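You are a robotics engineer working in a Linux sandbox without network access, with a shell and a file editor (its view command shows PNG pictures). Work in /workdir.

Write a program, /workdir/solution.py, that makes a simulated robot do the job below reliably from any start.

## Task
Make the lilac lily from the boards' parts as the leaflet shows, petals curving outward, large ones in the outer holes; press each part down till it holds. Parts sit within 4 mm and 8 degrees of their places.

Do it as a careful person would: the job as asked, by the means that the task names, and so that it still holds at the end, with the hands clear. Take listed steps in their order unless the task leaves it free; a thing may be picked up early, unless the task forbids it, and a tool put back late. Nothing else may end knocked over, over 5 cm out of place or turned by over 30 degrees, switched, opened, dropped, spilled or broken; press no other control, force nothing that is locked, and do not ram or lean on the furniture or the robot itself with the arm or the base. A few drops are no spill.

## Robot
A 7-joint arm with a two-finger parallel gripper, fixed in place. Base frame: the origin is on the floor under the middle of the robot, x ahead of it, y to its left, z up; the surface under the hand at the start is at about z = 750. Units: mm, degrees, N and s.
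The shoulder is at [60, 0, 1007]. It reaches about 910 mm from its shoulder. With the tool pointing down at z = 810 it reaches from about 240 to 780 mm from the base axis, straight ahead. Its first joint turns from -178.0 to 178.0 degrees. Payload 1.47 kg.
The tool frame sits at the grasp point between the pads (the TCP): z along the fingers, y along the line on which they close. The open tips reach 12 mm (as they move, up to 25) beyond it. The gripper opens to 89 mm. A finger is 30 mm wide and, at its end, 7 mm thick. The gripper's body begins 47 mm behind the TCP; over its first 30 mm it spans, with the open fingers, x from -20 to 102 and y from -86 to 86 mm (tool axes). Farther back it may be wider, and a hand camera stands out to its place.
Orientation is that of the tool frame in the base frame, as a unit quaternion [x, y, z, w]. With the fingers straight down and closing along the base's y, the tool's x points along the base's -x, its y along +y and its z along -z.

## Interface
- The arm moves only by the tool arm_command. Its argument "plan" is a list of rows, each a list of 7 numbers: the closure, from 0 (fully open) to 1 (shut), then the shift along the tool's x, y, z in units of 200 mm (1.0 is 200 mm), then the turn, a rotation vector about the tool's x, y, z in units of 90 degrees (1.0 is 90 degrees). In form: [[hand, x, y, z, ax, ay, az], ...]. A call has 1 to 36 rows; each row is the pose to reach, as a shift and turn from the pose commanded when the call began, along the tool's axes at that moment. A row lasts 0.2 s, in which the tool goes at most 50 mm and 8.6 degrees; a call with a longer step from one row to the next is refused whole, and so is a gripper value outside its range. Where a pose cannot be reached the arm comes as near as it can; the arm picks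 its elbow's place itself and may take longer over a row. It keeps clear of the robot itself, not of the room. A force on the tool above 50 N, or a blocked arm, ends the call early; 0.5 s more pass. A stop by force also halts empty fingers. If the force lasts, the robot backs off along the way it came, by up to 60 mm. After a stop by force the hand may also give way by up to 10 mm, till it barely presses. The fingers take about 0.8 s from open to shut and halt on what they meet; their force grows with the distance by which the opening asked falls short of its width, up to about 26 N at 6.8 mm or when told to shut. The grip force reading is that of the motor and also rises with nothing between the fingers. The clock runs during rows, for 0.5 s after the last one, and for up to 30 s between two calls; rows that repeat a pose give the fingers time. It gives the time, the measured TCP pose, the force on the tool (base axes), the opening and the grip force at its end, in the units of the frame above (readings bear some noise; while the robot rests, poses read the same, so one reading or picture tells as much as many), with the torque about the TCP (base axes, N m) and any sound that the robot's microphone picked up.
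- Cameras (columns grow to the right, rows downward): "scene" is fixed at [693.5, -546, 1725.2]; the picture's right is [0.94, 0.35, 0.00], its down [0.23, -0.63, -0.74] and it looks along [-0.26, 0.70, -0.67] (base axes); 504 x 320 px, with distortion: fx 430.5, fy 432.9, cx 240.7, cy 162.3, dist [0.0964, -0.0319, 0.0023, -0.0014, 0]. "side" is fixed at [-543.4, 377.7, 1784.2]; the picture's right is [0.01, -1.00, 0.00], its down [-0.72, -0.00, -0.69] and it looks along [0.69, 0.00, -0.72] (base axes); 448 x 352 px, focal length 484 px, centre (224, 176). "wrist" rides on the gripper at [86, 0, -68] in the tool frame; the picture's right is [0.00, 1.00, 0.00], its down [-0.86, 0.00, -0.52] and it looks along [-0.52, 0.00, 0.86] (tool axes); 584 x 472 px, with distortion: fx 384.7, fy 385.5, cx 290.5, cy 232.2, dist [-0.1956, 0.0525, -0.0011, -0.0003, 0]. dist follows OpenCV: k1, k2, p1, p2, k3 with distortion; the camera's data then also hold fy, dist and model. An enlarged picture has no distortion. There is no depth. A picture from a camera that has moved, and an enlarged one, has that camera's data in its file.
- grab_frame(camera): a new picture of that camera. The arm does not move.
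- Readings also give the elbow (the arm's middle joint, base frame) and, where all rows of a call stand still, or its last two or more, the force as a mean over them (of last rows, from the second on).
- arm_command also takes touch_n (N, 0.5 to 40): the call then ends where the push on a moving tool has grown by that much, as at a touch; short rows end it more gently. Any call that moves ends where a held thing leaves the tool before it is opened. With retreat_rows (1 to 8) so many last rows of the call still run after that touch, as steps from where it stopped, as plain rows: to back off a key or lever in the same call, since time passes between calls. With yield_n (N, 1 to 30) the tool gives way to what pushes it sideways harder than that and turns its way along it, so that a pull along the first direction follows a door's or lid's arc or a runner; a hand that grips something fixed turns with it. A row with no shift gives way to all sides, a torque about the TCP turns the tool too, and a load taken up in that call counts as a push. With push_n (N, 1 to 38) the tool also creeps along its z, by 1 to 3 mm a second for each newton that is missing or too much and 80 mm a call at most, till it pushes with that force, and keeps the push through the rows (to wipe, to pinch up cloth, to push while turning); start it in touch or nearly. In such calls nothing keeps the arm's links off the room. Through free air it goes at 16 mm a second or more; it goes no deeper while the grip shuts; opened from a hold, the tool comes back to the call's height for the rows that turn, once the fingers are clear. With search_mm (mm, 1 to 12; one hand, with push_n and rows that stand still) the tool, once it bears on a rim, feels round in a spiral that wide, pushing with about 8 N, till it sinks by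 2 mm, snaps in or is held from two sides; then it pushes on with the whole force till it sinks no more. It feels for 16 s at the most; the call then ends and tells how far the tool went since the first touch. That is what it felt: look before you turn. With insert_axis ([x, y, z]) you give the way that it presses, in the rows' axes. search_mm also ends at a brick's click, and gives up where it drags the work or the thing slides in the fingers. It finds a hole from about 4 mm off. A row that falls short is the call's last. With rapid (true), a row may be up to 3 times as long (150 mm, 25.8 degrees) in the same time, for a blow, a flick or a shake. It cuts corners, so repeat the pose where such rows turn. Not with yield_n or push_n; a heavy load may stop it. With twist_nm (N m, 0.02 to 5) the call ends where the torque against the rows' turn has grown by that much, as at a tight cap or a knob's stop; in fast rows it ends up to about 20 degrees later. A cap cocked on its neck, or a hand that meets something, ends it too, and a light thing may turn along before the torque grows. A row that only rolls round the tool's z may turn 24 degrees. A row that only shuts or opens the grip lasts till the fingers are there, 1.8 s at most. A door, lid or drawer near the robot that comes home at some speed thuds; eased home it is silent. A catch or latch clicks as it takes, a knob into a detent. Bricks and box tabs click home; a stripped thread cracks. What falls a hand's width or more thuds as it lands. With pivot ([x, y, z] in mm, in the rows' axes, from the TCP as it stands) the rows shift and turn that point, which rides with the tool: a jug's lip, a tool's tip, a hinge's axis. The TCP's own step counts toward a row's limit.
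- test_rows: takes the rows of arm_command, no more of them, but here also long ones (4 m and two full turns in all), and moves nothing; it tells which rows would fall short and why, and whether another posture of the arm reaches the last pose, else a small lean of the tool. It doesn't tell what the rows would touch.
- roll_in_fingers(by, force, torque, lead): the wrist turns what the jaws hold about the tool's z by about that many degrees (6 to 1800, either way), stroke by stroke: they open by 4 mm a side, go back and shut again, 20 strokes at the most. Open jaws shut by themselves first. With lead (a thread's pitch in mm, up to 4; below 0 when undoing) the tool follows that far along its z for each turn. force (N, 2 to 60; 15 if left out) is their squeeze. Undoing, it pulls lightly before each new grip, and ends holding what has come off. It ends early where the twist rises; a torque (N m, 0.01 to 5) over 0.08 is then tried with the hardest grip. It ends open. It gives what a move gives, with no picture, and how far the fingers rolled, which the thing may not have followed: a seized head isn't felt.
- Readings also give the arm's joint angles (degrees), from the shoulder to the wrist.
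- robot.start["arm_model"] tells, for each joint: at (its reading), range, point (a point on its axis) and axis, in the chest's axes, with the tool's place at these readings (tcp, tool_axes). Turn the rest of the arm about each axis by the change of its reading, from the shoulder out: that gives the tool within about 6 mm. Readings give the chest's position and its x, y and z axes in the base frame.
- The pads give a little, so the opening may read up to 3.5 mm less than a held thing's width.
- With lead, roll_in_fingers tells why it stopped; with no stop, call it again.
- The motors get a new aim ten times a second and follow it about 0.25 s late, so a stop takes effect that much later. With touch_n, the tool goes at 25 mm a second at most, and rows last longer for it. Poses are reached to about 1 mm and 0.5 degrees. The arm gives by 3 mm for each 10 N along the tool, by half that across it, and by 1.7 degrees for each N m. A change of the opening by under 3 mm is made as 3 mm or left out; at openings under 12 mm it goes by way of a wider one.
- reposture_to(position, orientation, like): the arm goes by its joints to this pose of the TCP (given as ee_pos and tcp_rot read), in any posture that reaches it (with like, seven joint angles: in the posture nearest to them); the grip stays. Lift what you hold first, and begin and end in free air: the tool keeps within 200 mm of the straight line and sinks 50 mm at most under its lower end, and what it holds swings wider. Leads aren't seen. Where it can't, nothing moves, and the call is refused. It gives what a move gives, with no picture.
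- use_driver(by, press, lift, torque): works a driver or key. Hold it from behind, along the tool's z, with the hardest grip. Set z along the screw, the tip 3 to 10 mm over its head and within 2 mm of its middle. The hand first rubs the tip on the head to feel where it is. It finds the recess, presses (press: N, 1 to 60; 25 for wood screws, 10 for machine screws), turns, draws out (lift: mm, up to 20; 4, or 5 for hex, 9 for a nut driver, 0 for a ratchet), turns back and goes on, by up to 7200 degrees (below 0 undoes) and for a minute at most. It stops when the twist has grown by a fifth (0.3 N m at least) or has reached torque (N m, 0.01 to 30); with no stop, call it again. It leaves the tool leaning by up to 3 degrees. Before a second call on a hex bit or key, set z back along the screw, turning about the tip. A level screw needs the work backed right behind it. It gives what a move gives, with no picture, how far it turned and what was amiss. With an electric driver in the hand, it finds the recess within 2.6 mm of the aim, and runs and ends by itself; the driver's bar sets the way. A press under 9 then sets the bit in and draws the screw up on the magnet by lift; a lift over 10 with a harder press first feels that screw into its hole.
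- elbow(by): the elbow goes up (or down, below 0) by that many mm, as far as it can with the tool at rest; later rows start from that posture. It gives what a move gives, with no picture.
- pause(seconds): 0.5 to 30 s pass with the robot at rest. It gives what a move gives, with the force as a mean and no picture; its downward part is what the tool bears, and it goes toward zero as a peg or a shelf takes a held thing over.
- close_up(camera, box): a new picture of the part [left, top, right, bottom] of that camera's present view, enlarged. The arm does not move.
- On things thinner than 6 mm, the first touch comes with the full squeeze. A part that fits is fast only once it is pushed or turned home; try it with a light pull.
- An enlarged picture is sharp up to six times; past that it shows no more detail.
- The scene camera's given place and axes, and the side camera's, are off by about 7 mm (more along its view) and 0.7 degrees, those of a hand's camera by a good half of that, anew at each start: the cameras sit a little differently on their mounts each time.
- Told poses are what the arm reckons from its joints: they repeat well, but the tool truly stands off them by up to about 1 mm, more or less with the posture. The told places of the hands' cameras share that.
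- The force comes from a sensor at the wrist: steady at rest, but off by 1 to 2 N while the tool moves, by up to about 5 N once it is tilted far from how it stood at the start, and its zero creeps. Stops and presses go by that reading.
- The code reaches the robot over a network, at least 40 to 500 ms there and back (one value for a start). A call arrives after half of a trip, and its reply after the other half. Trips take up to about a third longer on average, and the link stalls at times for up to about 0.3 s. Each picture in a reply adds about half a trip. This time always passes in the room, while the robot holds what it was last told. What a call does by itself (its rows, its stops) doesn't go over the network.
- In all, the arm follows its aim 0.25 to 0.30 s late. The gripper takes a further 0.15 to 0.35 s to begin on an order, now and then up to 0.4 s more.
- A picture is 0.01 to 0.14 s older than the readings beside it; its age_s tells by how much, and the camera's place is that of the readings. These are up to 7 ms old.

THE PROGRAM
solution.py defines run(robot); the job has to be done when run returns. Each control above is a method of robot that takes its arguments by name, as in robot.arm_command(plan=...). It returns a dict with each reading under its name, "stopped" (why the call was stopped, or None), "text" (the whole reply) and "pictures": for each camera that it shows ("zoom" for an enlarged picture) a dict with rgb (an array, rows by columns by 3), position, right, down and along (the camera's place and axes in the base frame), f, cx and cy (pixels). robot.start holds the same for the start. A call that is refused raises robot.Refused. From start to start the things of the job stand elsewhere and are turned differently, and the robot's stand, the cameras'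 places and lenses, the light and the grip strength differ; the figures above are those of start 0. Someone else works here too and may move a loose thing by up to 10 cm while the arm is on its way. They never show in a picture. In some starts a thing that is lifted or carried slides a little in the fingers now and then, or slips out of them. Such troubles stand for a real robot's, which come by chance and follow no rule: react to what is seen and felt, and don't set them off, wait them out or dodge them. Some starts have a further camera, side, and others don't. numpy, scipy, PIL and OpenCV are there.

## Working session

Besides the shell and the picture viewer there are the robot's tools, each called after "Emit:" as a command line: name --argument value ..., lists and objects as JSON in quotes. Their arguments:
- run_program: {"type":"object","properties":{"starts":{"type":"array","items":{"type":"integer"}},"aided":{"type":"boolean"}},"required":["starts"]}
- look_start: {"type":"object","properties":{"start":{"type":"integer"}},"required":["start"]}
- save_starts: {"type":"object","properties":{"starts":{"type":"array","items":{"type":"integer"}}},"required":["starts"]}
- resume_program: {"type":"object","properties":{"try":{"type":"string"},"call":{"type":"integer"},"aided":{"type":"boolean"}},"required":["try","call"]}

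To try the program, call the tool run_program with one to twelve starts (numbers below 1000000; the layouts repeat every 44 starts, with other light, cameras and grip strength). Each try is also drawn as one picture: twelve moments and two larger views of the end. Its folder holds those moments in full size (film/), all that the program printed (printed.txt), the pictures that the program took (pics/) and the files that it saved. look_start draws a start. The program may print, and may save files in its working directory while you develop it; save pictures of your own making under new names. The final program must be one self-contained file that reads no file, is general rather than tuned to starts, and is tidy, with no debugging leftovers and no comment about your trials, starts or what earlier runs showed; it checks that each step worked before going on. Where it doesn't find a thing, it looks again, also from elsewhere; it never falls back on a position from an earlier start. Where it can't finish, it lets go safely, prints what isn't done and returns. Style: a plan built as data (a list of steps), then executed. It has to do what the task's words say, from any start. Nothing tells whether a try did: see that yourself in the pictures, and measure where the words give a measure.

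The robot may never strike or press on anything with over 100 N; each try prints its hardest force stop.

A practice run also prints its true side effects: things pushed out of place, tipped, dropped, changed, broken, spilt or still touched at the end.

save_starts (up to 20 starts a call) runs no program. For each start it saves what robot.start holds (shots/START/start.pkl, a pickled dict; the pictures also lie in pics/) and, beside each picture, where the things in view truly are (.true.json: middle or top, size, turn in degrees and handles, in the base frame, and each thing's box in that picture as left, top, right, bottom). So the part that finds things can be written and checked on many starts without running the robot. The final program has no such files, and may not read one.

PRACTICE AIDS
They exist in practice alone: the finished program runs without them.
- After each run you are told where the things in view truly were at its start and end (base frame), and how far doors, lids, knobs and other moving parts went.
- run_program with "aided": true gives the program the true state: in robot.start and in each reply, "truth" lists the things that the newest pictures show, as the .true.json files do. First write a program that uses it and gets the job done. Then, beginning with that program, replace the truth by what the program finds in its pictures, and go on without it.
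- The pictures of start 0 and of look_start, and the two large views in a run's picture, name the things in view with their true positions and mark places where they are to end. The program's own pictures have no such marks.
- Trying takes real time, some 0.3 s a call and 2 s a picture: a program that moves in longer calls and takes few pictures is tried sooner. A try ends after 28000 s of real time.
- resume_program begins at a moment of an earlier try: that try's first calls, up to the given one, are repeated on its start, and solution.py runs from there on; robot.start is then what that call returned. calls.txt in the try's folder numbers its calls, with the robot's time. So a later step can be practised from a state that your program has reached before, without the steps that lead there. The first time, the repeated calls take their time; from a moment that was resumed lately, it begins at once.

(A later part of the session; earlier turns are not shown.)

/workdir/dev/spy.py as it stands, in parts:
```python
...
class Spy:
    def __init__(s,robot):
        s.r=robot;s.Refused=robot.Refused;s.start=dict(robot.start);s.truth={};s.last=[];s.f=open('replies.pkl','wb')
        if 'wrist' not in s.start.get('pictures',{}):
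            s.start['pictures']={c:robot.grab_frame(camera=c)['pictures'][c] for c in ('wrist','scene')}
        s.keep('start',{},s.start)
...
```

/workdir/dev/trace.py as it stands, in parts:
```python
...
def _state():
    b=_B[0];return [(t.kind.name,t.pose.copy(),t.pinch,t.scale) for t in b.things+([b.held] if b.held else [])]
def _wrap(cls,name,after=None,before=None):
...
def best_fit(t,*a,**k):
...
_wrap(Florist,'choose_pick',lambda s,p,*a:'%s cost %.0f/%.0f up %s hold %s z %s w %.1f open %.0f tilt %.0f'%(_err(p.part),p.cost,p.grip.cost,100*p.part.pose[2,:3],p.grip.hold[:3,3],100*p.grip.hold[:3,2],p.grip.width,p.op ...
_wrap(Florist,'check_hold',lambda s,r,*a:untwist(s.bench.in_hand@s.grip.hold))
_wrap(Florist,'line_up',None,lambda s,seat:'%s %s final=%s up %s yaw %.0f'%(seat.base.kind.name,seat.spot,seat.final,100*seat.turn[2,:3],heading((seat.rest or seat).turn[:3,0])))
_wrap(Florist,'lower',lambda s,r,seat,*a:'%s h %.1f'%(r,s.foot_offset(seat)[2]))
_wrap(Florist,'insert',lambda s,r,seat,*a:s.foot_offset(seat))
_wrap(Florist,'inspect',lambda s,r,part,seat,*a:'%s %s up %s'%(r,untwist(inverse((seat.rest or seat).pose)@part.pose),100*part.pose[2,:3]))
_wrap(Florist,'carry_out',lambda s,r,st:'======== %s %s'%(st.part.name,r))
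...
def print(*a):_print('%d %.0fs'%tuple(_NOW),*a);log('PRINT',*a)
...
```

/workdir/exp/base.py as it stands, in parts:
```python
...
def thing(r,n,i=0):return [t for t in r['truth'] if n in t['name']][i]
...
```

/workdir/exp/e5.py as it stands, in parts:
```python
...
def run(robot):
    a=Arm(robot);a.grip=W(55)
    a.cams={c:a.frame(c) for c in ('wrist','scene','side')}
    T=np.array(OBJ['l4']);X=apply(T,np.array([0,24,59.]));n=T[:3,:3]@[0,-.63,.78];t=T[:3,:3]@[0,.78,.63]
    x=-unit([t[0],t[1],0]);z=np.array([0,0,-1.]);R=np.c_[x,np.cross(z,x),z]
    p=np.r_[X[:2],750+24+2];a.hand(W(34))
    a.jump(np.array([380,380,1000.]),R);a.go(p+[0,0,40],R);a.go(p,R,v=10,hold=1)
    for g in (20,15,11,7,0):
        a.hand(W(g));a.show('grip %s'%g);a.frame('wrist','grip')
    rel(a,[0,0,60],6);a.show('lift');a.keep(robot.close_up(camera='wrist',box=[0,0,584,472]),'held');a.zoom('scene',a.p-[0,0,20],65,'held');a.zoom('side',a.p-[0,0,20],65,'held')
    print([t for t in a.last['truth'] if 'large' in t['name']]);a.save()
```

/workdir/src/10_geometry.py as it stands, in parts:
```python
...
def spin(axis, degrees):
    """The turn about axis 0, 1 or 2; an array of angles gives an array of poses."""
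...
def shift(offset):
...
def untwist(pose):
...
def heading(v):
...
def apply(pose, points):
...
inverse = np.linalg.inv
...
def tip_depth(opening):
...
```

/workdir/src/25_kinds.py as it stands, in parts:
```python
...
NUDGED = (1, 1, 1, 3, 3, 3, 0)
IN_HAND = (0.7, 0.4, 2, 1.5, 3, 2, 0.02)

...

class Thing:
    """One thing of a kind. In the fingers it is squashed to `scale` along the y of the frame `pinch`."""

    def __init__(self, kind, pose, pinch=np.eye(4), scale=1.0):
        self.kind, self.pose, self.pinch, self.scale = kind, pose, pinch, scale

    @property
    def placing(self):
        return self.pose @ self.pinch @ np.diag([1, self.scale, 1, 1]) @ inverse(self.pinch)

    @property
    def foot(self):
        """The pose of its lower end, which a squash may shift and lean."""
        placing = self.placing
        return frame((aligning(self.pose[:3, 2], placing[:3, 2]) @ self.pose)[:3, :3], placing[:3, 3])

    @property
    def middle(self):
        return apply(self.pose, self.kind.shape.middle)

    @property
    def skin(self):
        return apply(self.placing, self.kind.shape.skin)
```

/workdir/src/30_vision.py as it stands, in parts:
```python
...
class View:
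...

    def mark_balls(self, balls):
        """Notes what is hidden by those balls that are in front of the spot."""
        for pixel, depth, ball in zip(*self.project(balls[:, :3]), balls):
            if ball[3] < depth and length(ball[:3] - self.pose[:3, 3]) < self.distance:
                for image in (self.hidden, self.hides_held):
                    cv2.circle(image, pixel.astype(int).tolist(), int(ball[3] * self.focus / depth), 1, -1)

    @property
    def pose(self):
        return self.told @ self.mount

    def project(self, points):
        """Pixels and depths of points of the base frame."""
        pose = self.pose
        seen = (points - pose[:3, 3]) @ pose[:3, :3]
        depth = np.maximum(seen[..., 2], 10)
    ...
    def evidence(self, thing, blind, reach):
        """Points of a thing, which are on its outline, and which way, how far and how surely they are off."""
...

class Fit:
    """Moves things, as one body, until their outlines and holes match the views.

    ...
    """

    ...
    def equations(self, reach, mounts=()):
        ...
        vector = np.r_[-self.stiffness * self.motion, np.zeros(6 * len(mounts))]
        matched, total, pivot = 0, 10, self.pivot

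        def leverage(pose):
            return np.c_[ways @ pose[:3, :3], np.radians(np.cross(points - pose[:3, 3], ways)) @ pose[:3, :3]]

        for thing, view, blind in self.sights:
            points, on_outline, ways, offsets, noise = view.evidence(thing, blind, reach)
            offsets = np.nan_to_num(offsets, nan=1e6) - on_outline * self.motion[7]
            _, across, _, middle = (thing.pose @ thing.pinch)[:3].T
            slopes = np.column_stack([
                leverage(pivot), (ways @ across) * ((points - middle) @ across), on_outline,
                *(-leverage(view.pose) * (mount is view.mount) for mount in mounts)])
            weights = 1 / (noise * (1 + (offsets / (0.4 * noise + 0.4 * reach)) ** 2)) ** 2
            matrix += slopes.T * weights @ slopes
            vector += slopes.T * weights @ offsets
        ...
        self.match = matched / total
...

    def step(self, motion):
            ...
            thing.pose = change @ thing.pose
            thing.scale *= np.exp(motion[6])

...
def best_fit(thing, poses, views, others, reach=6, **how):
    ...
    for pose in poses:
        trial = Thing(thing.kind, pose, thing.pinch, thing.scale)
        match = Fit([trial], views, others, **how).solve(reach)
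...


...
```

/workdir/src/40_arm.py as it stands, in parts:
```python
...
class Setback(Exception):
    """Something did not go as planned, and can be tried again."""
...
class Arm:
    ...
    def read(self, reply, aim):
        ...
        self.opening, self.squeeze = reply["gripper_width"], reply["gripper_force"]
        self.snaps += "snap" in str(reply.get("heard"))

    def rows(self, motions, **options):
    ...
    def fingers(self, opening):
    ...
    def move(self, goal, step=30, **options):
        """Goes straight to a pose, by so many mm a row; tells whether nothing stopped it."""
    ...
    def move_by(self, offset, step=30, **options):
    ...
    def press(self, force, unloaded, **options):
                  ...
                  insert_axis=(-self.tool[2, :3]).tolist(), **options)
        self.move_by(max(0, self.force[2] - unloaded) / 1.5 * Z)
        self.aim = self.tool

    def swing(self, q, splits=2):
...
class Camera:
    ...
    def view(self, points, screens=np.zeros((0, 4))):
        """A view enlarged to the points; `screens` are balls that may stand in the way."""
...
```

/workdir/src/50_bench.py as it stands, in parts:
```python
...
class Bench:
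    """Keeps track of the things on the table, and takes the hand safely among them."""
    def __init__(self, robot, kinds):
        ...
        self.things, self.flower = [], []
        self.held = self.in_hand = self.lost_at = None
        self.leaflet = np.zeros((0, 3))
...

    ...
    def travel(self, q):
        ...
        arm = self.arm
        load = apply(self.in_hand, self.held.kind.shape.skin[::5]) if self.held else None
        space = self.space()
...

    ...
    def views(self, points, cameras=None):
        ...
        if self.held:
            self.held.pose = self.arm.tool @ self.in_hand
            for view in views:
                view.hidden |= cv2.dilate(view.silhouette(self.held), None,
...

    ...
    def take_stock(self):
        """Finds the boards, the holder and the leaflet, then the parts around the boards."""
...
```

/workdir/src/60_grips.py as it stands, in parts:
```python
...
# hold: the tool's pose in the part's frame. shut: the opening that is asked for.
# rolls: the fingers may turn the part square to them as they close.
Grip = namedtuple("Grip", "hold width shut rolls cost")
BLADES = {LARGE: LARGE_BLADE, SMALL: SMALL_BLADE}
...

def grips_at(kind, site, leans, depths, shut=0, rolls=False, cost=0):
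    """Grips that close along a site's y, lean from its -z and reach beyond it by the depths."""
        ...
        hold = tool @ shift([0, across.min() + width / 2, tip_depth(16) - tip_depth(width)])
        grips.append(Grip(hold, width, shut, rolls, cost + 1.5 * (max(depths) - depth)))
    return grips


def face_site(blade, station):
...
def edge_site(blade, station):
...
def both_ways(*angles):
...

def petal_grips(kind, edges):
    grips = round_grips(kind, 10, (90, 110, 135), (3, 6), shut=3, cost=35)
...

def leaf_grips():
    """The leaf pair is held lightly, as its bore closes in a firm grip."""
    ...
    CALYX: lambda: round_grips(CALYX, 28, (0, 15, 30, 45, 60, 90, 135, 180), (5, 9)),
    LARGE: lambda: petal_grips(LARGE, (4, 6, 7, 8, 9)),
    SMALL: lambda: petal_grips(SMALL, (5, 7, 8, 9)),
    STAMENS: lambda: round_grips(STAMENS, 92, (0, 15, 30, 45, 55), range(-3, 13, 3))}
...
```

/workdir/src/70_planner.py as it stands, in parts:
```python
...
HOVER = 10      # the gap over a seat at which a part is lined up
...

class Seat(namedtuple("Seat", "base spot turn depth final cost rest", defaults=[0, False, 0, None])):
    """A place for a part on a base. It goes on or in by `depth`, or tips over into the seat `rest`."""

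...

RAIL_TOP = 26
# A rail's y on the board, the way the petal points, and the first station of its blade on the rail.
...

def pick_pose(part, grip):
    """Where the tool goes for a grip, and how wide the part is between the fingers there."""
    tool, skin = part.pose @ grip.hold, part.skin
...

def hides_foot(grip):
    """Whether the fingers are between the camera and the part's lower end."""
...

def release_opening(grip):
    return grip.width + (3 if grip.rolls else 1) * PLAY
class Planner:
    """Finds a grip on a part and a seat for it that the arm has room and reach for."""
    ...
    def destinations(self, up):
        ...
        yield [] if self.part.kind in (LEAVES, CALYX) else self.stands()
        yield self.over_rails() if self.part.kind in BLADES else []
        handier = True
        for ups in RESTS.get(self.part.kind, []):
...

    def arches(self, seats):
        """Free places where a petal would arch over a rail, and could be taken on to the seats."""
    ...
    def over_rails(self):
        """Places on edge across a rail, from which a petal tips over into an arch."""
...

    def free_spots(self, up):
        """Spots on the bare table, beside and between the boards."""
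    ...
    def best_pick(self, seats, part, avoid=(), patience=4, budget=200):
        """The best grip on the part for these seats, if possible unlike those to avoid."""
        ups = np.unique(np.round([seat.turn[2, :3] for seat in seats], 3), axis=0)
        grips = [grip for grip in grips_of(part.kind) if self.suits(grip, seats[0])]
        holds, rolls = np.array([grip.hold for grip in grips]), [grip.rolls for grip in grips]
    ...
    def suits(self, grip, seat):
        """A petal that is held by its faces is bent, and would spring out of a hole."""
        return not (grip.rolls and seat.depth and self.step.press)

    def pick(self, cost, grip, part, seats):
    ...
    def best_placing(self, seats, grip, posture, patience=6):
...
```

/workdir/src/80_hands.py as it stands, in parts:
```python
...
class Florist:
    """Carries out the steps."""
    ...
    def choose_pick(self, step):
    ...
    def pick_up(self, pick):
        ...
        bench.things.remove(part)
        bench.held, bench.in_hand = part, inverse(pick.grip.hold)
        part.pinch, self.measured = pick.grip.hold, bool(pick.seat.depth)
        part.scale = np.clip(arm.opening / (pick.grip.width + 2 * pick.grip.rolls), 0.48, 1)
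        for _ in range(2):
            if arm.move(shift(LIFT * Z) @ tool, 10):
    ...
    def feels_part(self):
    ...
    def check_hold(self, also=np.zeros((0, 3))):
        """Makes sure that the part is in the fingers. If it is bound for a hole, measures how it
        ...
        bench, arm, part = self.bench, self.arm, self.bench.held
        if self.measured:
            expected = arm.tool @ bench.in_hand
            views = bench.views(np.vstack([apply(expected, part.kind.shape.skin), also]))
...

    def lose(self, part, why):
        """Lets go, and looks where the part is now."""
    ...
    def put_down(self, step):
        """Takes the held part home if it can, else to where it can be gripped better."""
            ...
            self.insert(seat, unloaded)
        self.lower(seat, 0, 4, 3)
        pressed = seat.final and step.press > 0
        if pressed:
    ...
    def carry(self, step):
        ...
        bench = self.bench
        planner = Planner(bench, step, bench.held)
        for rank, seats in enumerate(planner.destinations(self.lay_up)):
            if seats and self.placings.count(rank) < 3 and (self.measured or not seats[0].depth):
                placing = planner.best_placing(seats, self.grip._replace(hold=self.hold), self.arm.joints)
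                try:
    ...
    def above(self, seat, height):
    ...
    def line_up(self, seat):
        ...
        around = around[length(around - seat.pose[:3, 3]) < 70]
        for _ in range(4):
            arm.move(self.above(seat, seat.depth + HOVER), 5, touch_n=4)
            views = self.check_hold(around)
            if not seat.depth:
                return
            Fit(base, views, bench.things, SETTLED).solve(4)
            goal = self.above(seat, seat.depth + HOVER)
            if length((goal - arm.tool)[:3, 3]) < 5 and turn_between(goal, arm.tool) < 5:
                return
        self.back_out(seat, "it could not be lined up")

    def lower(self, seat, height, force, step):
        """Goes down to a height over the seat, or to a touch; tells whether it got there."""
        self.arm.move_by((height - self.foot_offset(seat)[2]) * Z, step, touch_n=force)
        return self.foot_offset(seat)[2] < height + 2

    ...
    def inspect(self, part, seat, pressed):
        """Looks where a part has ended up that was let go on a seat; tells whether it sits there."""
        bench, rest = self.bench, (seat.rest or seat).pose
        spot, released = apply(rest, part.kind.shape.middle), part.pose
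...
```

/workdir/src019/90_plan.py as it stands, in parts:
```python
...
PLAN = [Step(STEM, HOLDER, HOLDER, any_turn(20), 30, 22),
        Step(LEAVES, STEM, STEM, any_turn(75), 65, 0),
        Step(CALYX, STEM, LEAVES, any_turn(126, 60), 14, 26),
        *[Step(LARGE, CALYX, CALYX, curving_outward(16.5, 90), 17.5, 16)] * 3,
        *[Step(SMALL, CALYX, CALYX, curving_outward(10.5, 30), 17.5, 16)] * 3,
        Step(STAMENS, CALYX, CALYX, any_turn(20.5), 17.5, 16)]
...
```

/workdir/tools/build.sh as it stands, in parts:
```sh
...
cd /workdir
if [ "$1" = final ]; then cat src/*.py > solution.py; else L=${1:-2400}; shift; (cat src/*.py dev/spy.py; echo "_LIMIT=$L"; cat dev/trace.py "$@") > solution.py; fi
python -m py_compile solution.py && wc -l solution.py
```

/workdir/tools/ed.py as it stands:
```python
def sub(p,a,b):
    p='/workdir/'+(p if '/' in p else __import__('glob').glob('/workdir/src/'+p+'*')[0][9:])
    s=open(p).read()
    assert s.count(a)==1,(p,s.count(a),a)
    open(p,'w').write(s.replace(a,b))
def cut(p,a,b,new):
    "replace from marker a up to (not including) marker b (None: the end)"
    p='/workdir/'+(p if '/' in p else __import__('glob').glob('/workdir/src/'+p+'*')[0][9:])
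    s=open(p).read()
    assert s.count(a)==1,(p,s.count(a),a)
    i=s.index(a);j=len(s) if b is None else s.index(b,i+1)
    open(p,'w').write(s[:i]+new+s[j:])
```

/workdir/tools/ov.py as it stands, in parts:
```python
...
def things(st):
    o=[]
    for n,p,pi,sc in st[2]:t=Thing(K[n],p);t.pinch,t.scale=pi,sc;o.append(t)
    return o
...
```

```bash
cd /workdir && cp -r src src024
PYTHONPATH=tools python - <<'E'
from ed import *
cut('25','class Thing:','    @property\n    def foot','''class Thing:
    """One thing of a kind. Between the fingers of `tool` it is squashed to `scale`."""

    def __init__(self, kind, pose, tool=np.eye(4), scale=1.0):
        self.kind, self.pose, self.tool, self.scale = kind, pose, tool, scale

    def follow(self, tool):
        self.pose, self.tool = tool @ inverse(self.tool) @ self.pose, tool

    @property
    def squash(self):
        return self.tool @ np.diag([1, self.scale, 1, 1]) @ inverse(self.tool)

    @property
    def placing(self):
        return self.squash @ self.pose

''')
cut('30','        def leverage(pose):','            weights = 1 /','''        for thing, view, blind in self.sights:
            points, on_outline, ways, offsets, noise = view.evidence(thing, blind, reach)
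            offsets = np.nan_to_num(offsets, nan=1e6) - on_outline * self.motion[7]
            _, across, _, middle = thing.tool[:3].T
            slopes = np.column_stack([
                leverage(pivot, apply(inverse(thing.squash), points), ways @ thing.squash[:3, :3]),
                (ways @ across) * ((points - middle) @ across), on_outline,
                *(-leverage(view.pose, points, ways) * (mount is view.mount) for mount in mounts)])
''')
sub('30','''        matched, total, pivot = 0, 10, self.pivot

''','''        matched, total, pivot = 0, 10, self.pivot
''')
sub('30','class Fit:','''def leverage(pose, points, ways):
    """How far points go along their ways for each shift and turn in the frame of a pose."""
    return np.c_[ways @ pose[:3, :3], np.radians(np.cross(points - pose[:3, 3], ways)) @ pose[:3, :3]]


class Fit:''')
sub('30','thing.pinch, thing.scale)','thing.tool, thing.scale)')
sub('30','thing.scale *= np.exp(motion[6])','thing.scale = min(1, thing.scale * np.exp(motion[6]))')
sub('50','self.held = self.in_hand = self.lost_at = None','self.held = self.lost_at = None')
sub('50','apply(self.in_hand, self.held.kind.shape.skin[::5])','apply(inverse(self.held.tool), self.held.skin[::5])')
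sub('50','            self.held.pose = self.arm.tool @ self.in_hand\n','            self.held.follow(self.arm.tool)\n')
# arm
sub('40','''self.snaps += "snap" in str(reply.get("heard"))''','''self.snaps += str(reply.get("heard")).count("snap") - str(reply.get("heard")).count("pop")''')
sub('40','''        self.move_by(max(0, self.force[2] - unloaded) / 1.5 * Z)
        self.aim = self.tool
''','''        for _ in range(4):
            if self.force[2] - unloaded > 4:
                self.move_by((self.force[2] - unloaded) / 3.2 * Z)
        self.aim = self.tool

    def loosen(self, force):
        """Eases the grip to about that force. Small changes have to go by way of a firmer grip."""
        for _ in range(5):
            if self.squeeze > force + 0.8:
                wider = self.asked + 0.25 * (self.squeeze - force) + 0.15 * min(5, self.squeeze - force)
                if wider < self.asked + 3.1:
                    self.fingers(max(0, self.asked - 3.1))
                self.fingers(wider)
                self.rows(np.zeros((3, 6)))
''')
# planner
cut('70','RAIL_TOP = 26','\ndef pick_pose','')
cut('70','    def arches(','    def free_spots','')
sub('70','        yield self.over_rails() if self.part.kind in BLADES else []\n','')
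sub('70','''"base spot turn depth final cost rest", defaults=[0, False, 0, None])):
    """A place for a part on a base. It goes on or in by `depth`, or tips over into the seat `rest`."""''','''"base spot turn depth final cost", defaults=[0, False, 0])):
    """A place for a part on a base; the part goes on or in by `depth`."""''')
cut('70','def hides_foot','def release_opening','')
sub('70','''        """A petal that is held by its faces is bent, and would spring out of a hole."""
        return not (grip.rolls and seat.depth and self.step.press)''','''        return grip.sound or not seat.final''')
sub('70','''        ups = np.unique(np.round([seat.turn[2, :3] for seat in seats], 3), axis=0)
''','''        ups = np.unique(np.round([seat.turn[2, :3] for seat in seats], 3), axis=0)
''')
sub('60','''# rolls: the fingers may turn the part square to them as they close.
Grip = namedtuple("Grip", "hold width shut rolls cost")''','''# rolls: the fingers may turn the part square to them as they close. sound: it can take a part home.
Grip = namedtuple("Grip", "hold width shut rolls sound cost")''')
sub('60','rolls=False, cost=0):','rolls=False, sound=True, cost=0):')
sub('60','Grip(hold, width, shut, rolls, cost','Grip(hold, width, shut, rolls, sound, cost')
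cut('60','def petal_grips','def leaf_grips','''def petal_grips(kind, edges, reach):
    """A petal is pressed home by its edges; the pads have to reach so far over its widest place."""
    blade, grips = BLADES[kind], []
    for station in (2, 4, 5, 6, 7, 9):
        grips += grips_at(kind, face_site(blade, station), both_ways(65, 90, 115), range(-4, 9, 3),
                          shut=4, rolls=True, sound=False, cost=4 * abs(station - 5.5))
    for station in edges:
        for grip in grips_at(kind, edge_site(blade, station), range(-150, 151, 15), (2, 5, 8, 11, 14)):
            x, _, z = apply(inverse(grip.hold), edge_site(blade, 7)[:3, 3])
            cover = min(tip_depth(grip.width) - z, 19 - abs(x))
            grips.append(grip._replace(sound=cover > reach, cost=2.5 * max(0, 12 - cover)))
    return grips


''')
sub('60','(4, 6, 7, 8, 9))','(4, 6, 7, 8, 9), 9)')
sub('60','(5, 7, 8, 9))','(5, 7, 8, 9), -2)')
# hands
sub('80','''        bench.held, bench.in_hand = part, inverse(pick.grip.hold)
        part.pinch, self.measured = pick.grip.hold, bool(pick.seat.depth)
        part.scale = np.clip(arm.opening / (pick.grip.width + 2 * pick.grip.rolls), 0.48, 1)
''','''        bench.held, self.measured = part, bool(pick.seat.depth)
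        part.pose, part.tool = arm.tool @ inverse(pick.grip.hold), arm.tool
''')
cut('80','''        if self.measured:
''','    def lose(','''        part.follow(arm.tool)
        part.scale = np.clip(1 - arm.squeeze / 17 if self.grip.rolls else arm.opening / self.grip.width,
                             0.48, 1)
        if self.measured:
            expected, views = part.pose, bench.views(np.vstack([part.skin, also]))
            if self.fit_in_hand(views) > part.kind.likely - 0.1 * self.feels_part():
                return views
            part.pose, self.measured = expected, False
            if self.feels_part():
                raise Setback("it sits askew in the fingers")
        if not self.feels_part():
            self.lose(part, "it is not in the fingers")
        return None

    def fit_in_hand(self, views):
        """The part is squashed between the pads, and may have slid down or swivelled there."""
        bench, arm, part = self.bench, self.arm, self.bench.held
        downhill = np.degrees(np.arctan2(-arm.tool[2, 0], -arm.tool[2, 2]))
        pads = arm.tool @ shift(12 * Z) @ spin(1, downhill)
        slips = [pads @ shift(slide * Z) @ spin(1, swivel) @ inverse(pads) @ part.pose
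                 for swivel in (0, 20, -20, 45, -45) for slide in (0, 12)]
        return best_fit(part, slips, views, bench.things, 8, freedom=IN_HAND, pads=pads)

    @property
    def hold(self):
        """The tool's pose as seen from the foot of the held part."""
        return inverse(self.bench.held.foot) @ self.bench.held.tool

''')
sub('80','''        for _ in range(4):
            arm.move(self.above(seat, seat.depth + HOVER), 5, touch_n=4)''','''        if seat.depth and self.grip.rolls:
            arm.loosen(2.2)
            self.check_hold()
        for _ in range(4):
            arm.move(self.above(seat, seat.depth + HOVER), 5, touch_n=4)''')
sub('80','bench, rest = self.bench, (seat.rest or seat).pose','bench, rest = self.bench, seat.pose')
sub('80','''placing = planner.best_placing(seats, self.grip._replace(hold=self.hold), self.arm.joints)''','''placing = planner.best_placing(seats, grip, self.arm.joints)''')
sub('80','''        planner = Planner(bench, step, bench.held)
''','''        planner = Planner(bench, step, bench.held)
        grip = self.grip._replace(hold=inverse(bench.held.pose) @ bench.held.tool)
''')
sub('80','''        self.lower(seat, 0, 4, 3)
''','''        self.lower(seat, 3 * (self.grip.rolls and seat.depth > 0), 4, 3)
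''')
sub('25',"IN_HAND = (0.7, 0.4, 2, 1.5, 3, 2, 0.02)","IN_HAND = (1, 0.7, 2, 3, 3, 3, 0.03)")
sub('dev/trace.py','t.pinch,','t.tool,')
sub('dev/trace.py','untwist(s.bench.in_hand@s.grip.hold)','untwist(inverse(s.bench.held.tool)@s.bench.held.pose@s.grip.hold)')
sub('dev/trace.py','heading((seat.rest or seat).turn','heading(seat.turn')
sub('dev/trace.py','inverse((seat.rest or seat).pose)','inverse(seat.pose)')
sub('tools/ov.py','t.pinch,t.scale=','t.tool,t.scale=')
sub('dev/spy.py',"for c in ('wrist','scene')","for c in ('wrist','scene','side')")
E
cat > exp/stand.py <<'E'

Planner.final_seats=lambda s:[]
_loc=Bench.locate
Bench.locate=lambda s,k:[p for p in _loc(s,k) if p.pose[2,2]<0.97]
def _run(robot):
    bench = Bench(robot, [step.part for step in PLAN]);f=Florist(bench);bench.take_stock()
    for st in [PLAN[3],PLAN[6]]*5:
        try:
            if not bench.held:f.pick_up(f.choose_pick(st))
            f.put_down(st)
        except (Setback,Stuck) as e:print(e)
E
tools/build.sh 420 exp/stand.py; cat dev/plantest.py; grep -n "in_hand\|pinch\b" src/*.py
```

```text
1900 solution.py
exec(open('/workdir/dev/off.py').read())
class A:joints=np.array([30,0,0,90,0,90,0.])
def load(s):
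    m,l,T=pickle.load(open(f'/workdir/dev/scene{s}.pkl','rb'));K={k.name:k for k in (HOLDER,PETAL_BOARD,STEM_BOARD,*GRIP_MAKERS)}
    b=Bench.__new__(Bench);b.arm=A();b.things=[Thing(K[n],p) for n,p in T];b.flower=[b.things[2]];b.held=None
    if not any(t.kind is STAMENS for t in b.things):b.things.append(Thing(STAMENS,b.things[1].pose@shift([70,-40,8])))
    b.obstacles=[apply(l@spin(0,-30),Shape().box((-152,-5,0),(152,10,420),12).skin)];return b
if __name__=='__main__':
  for s in sys.argv[1:]:
    b=load(s);print('==',s,'holder at %.0f'%length(b.flower[0].pose[:2,3]))
    for step in PLAN:
        out=step.part.name[:5]
        for it in range(4):
            t0=time.time();P=[Planner(b,step,p) for p in b.loose_parts() if p.kind is step.part];pk=None
            for lists in zip(*(p.destinations(p.part.pose[2,:3]) for p in P)):
                r=[(p.best_pick(S,p.part),p,S) for p,S in zip(P,lists) if S];r=[x for x in r if x[0]]
                if r:pk,p,S=min(r,key=lambda x:x[0].cost);break
            if not pk:out+=' | FAIL %s %.1fs'%([np.round(p.part.pose[2,:3],2).tolist() for p in P],time.time()-t0);break
            pl=p.best_placing(S,pk.grip,pk.posture);tool,w=pick_pose(pk.part,pk.grip);t2=pl.seat.pose@pk.grip.hold
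            out+=' | %s c%.0f g%.0f w%.0f tilt %.0f>%.0f room %.0f,%.0f %.1fs'%('HOME' if pl.seat.final else pl.seat.base.kind.name[:4] if pl.seat.depth else 'rail%s%.0f'%(pl.seat.spot[:2],heading(pl.seat.rest.turn[:3,0])) if pl.seat.rest else 'rest%d'%pl.seat.spot[2],pk.cost,pk.grip.cost,pk.grip.width,between(tool[:3,2],-Z),between(t2[:3,2],-Z),p.space.hand_gap(tool,w+8),p.space.hand_room(t2,pk.grip.width+8),time.time()-t0)
            pk.part.pose=(pl.seat.rest or pl.seat).pose
            if not pl.seat.depth and not pl.seat.rest and pk.part.kind in BLADES:
                u=np.array([.9,-.26,.34] if pk.part.kind is LARGE else [.84,-.5,.22])*[np.sign(pk.part.pose[2,0]+1e-6),1,1];pk.part.pose=about(pk.part.middle,aligning(pk.part.pose[:3,:3]@u,Z))@pk.part.pose;pk.part.pose[2,3]+=TABLE-pk.part.skin[:,2].min()
            b.arm.joints=pl.posture
            if pl.seat.final:b.flower.append(pk.part);break
        if 'FAIL' in out or step.part in BLADES or time.time()-t0>3:print(out,flush=True)
src/10_geometry.py:127:    in_hand = np.einsum("nji,nj->ni", hand[:, :3, :3], reach)
src/10_geometry.py:128:    cosine = in_forearm[:, 2] / np.hypot(in_hand[:, 0], in_hand[:, 2])
src/10_geometry.py:132:                             - np.arctan2(in_hand[:, 0], in_hand[:, 2])))
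src/10_geometry.py:134:                  - heading(np.einsum("nij,nj->ni", spin(1, q6)[:, :3, :3], in_hand)))
src/80_hands.py:81:            if self.fit_in_hand(views) > part.kind.likely - 0.1 * self.feels_part():
src/80_hands.py:90:    def fit_in_hand(self, views):
```

```bash
cd /workdir && ls && wc -l src/*.py && cat tools/build.sh && cat exp/stand.py
```

```text
__pycache__
dev
exp
pics
runs
shots
solution.py
src
src019
src024
start0
tools
view
  198 src/10_geometry.py
   93 src/20_shapes.py
  106 src/25_kinds.py
  383 src/30_vision.py
  227 src/40_arm.py
  255 src/50_bench.py
   93 src/60_grips.py
  172 src/70_planner.py
  239 src/80_hands.py
   38 src/90_plan.py
 1804 total
#!/bin/bash
# build.sh [limit_s] [extra files]: development build with logging; "final" for the clean file
cd /workdir
if [ "$1" = final ]; then cat src/*.py > solution.py; else L=${1:-2400}; shift; (cat src/*.py dev/spy.py; echo "_LIMIT=$L"; cat dev/trace.py "$@") > solution.py; fi
python -m py_compile solution.py && wc -l solution.py

Planner.final_seats=lambda s:[]
_loc=Bench.locate
Bench.locate=lambda s,k:[p for p in _loc(s,k) if p.pose[2,2]<0.97]
def _run(robot):
    bench = Bench(robot, [step.part for step in PLAN]);f=Florist(bench);bench.take_stock()
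    for st in [PLAN[3],PLAN[6]]*5:
        try:
            if not bench.held:f.pick_up(f.choose_pick(st))
            f.put_down(st)
        except (Setback,Stuck) as e:print(e)
```

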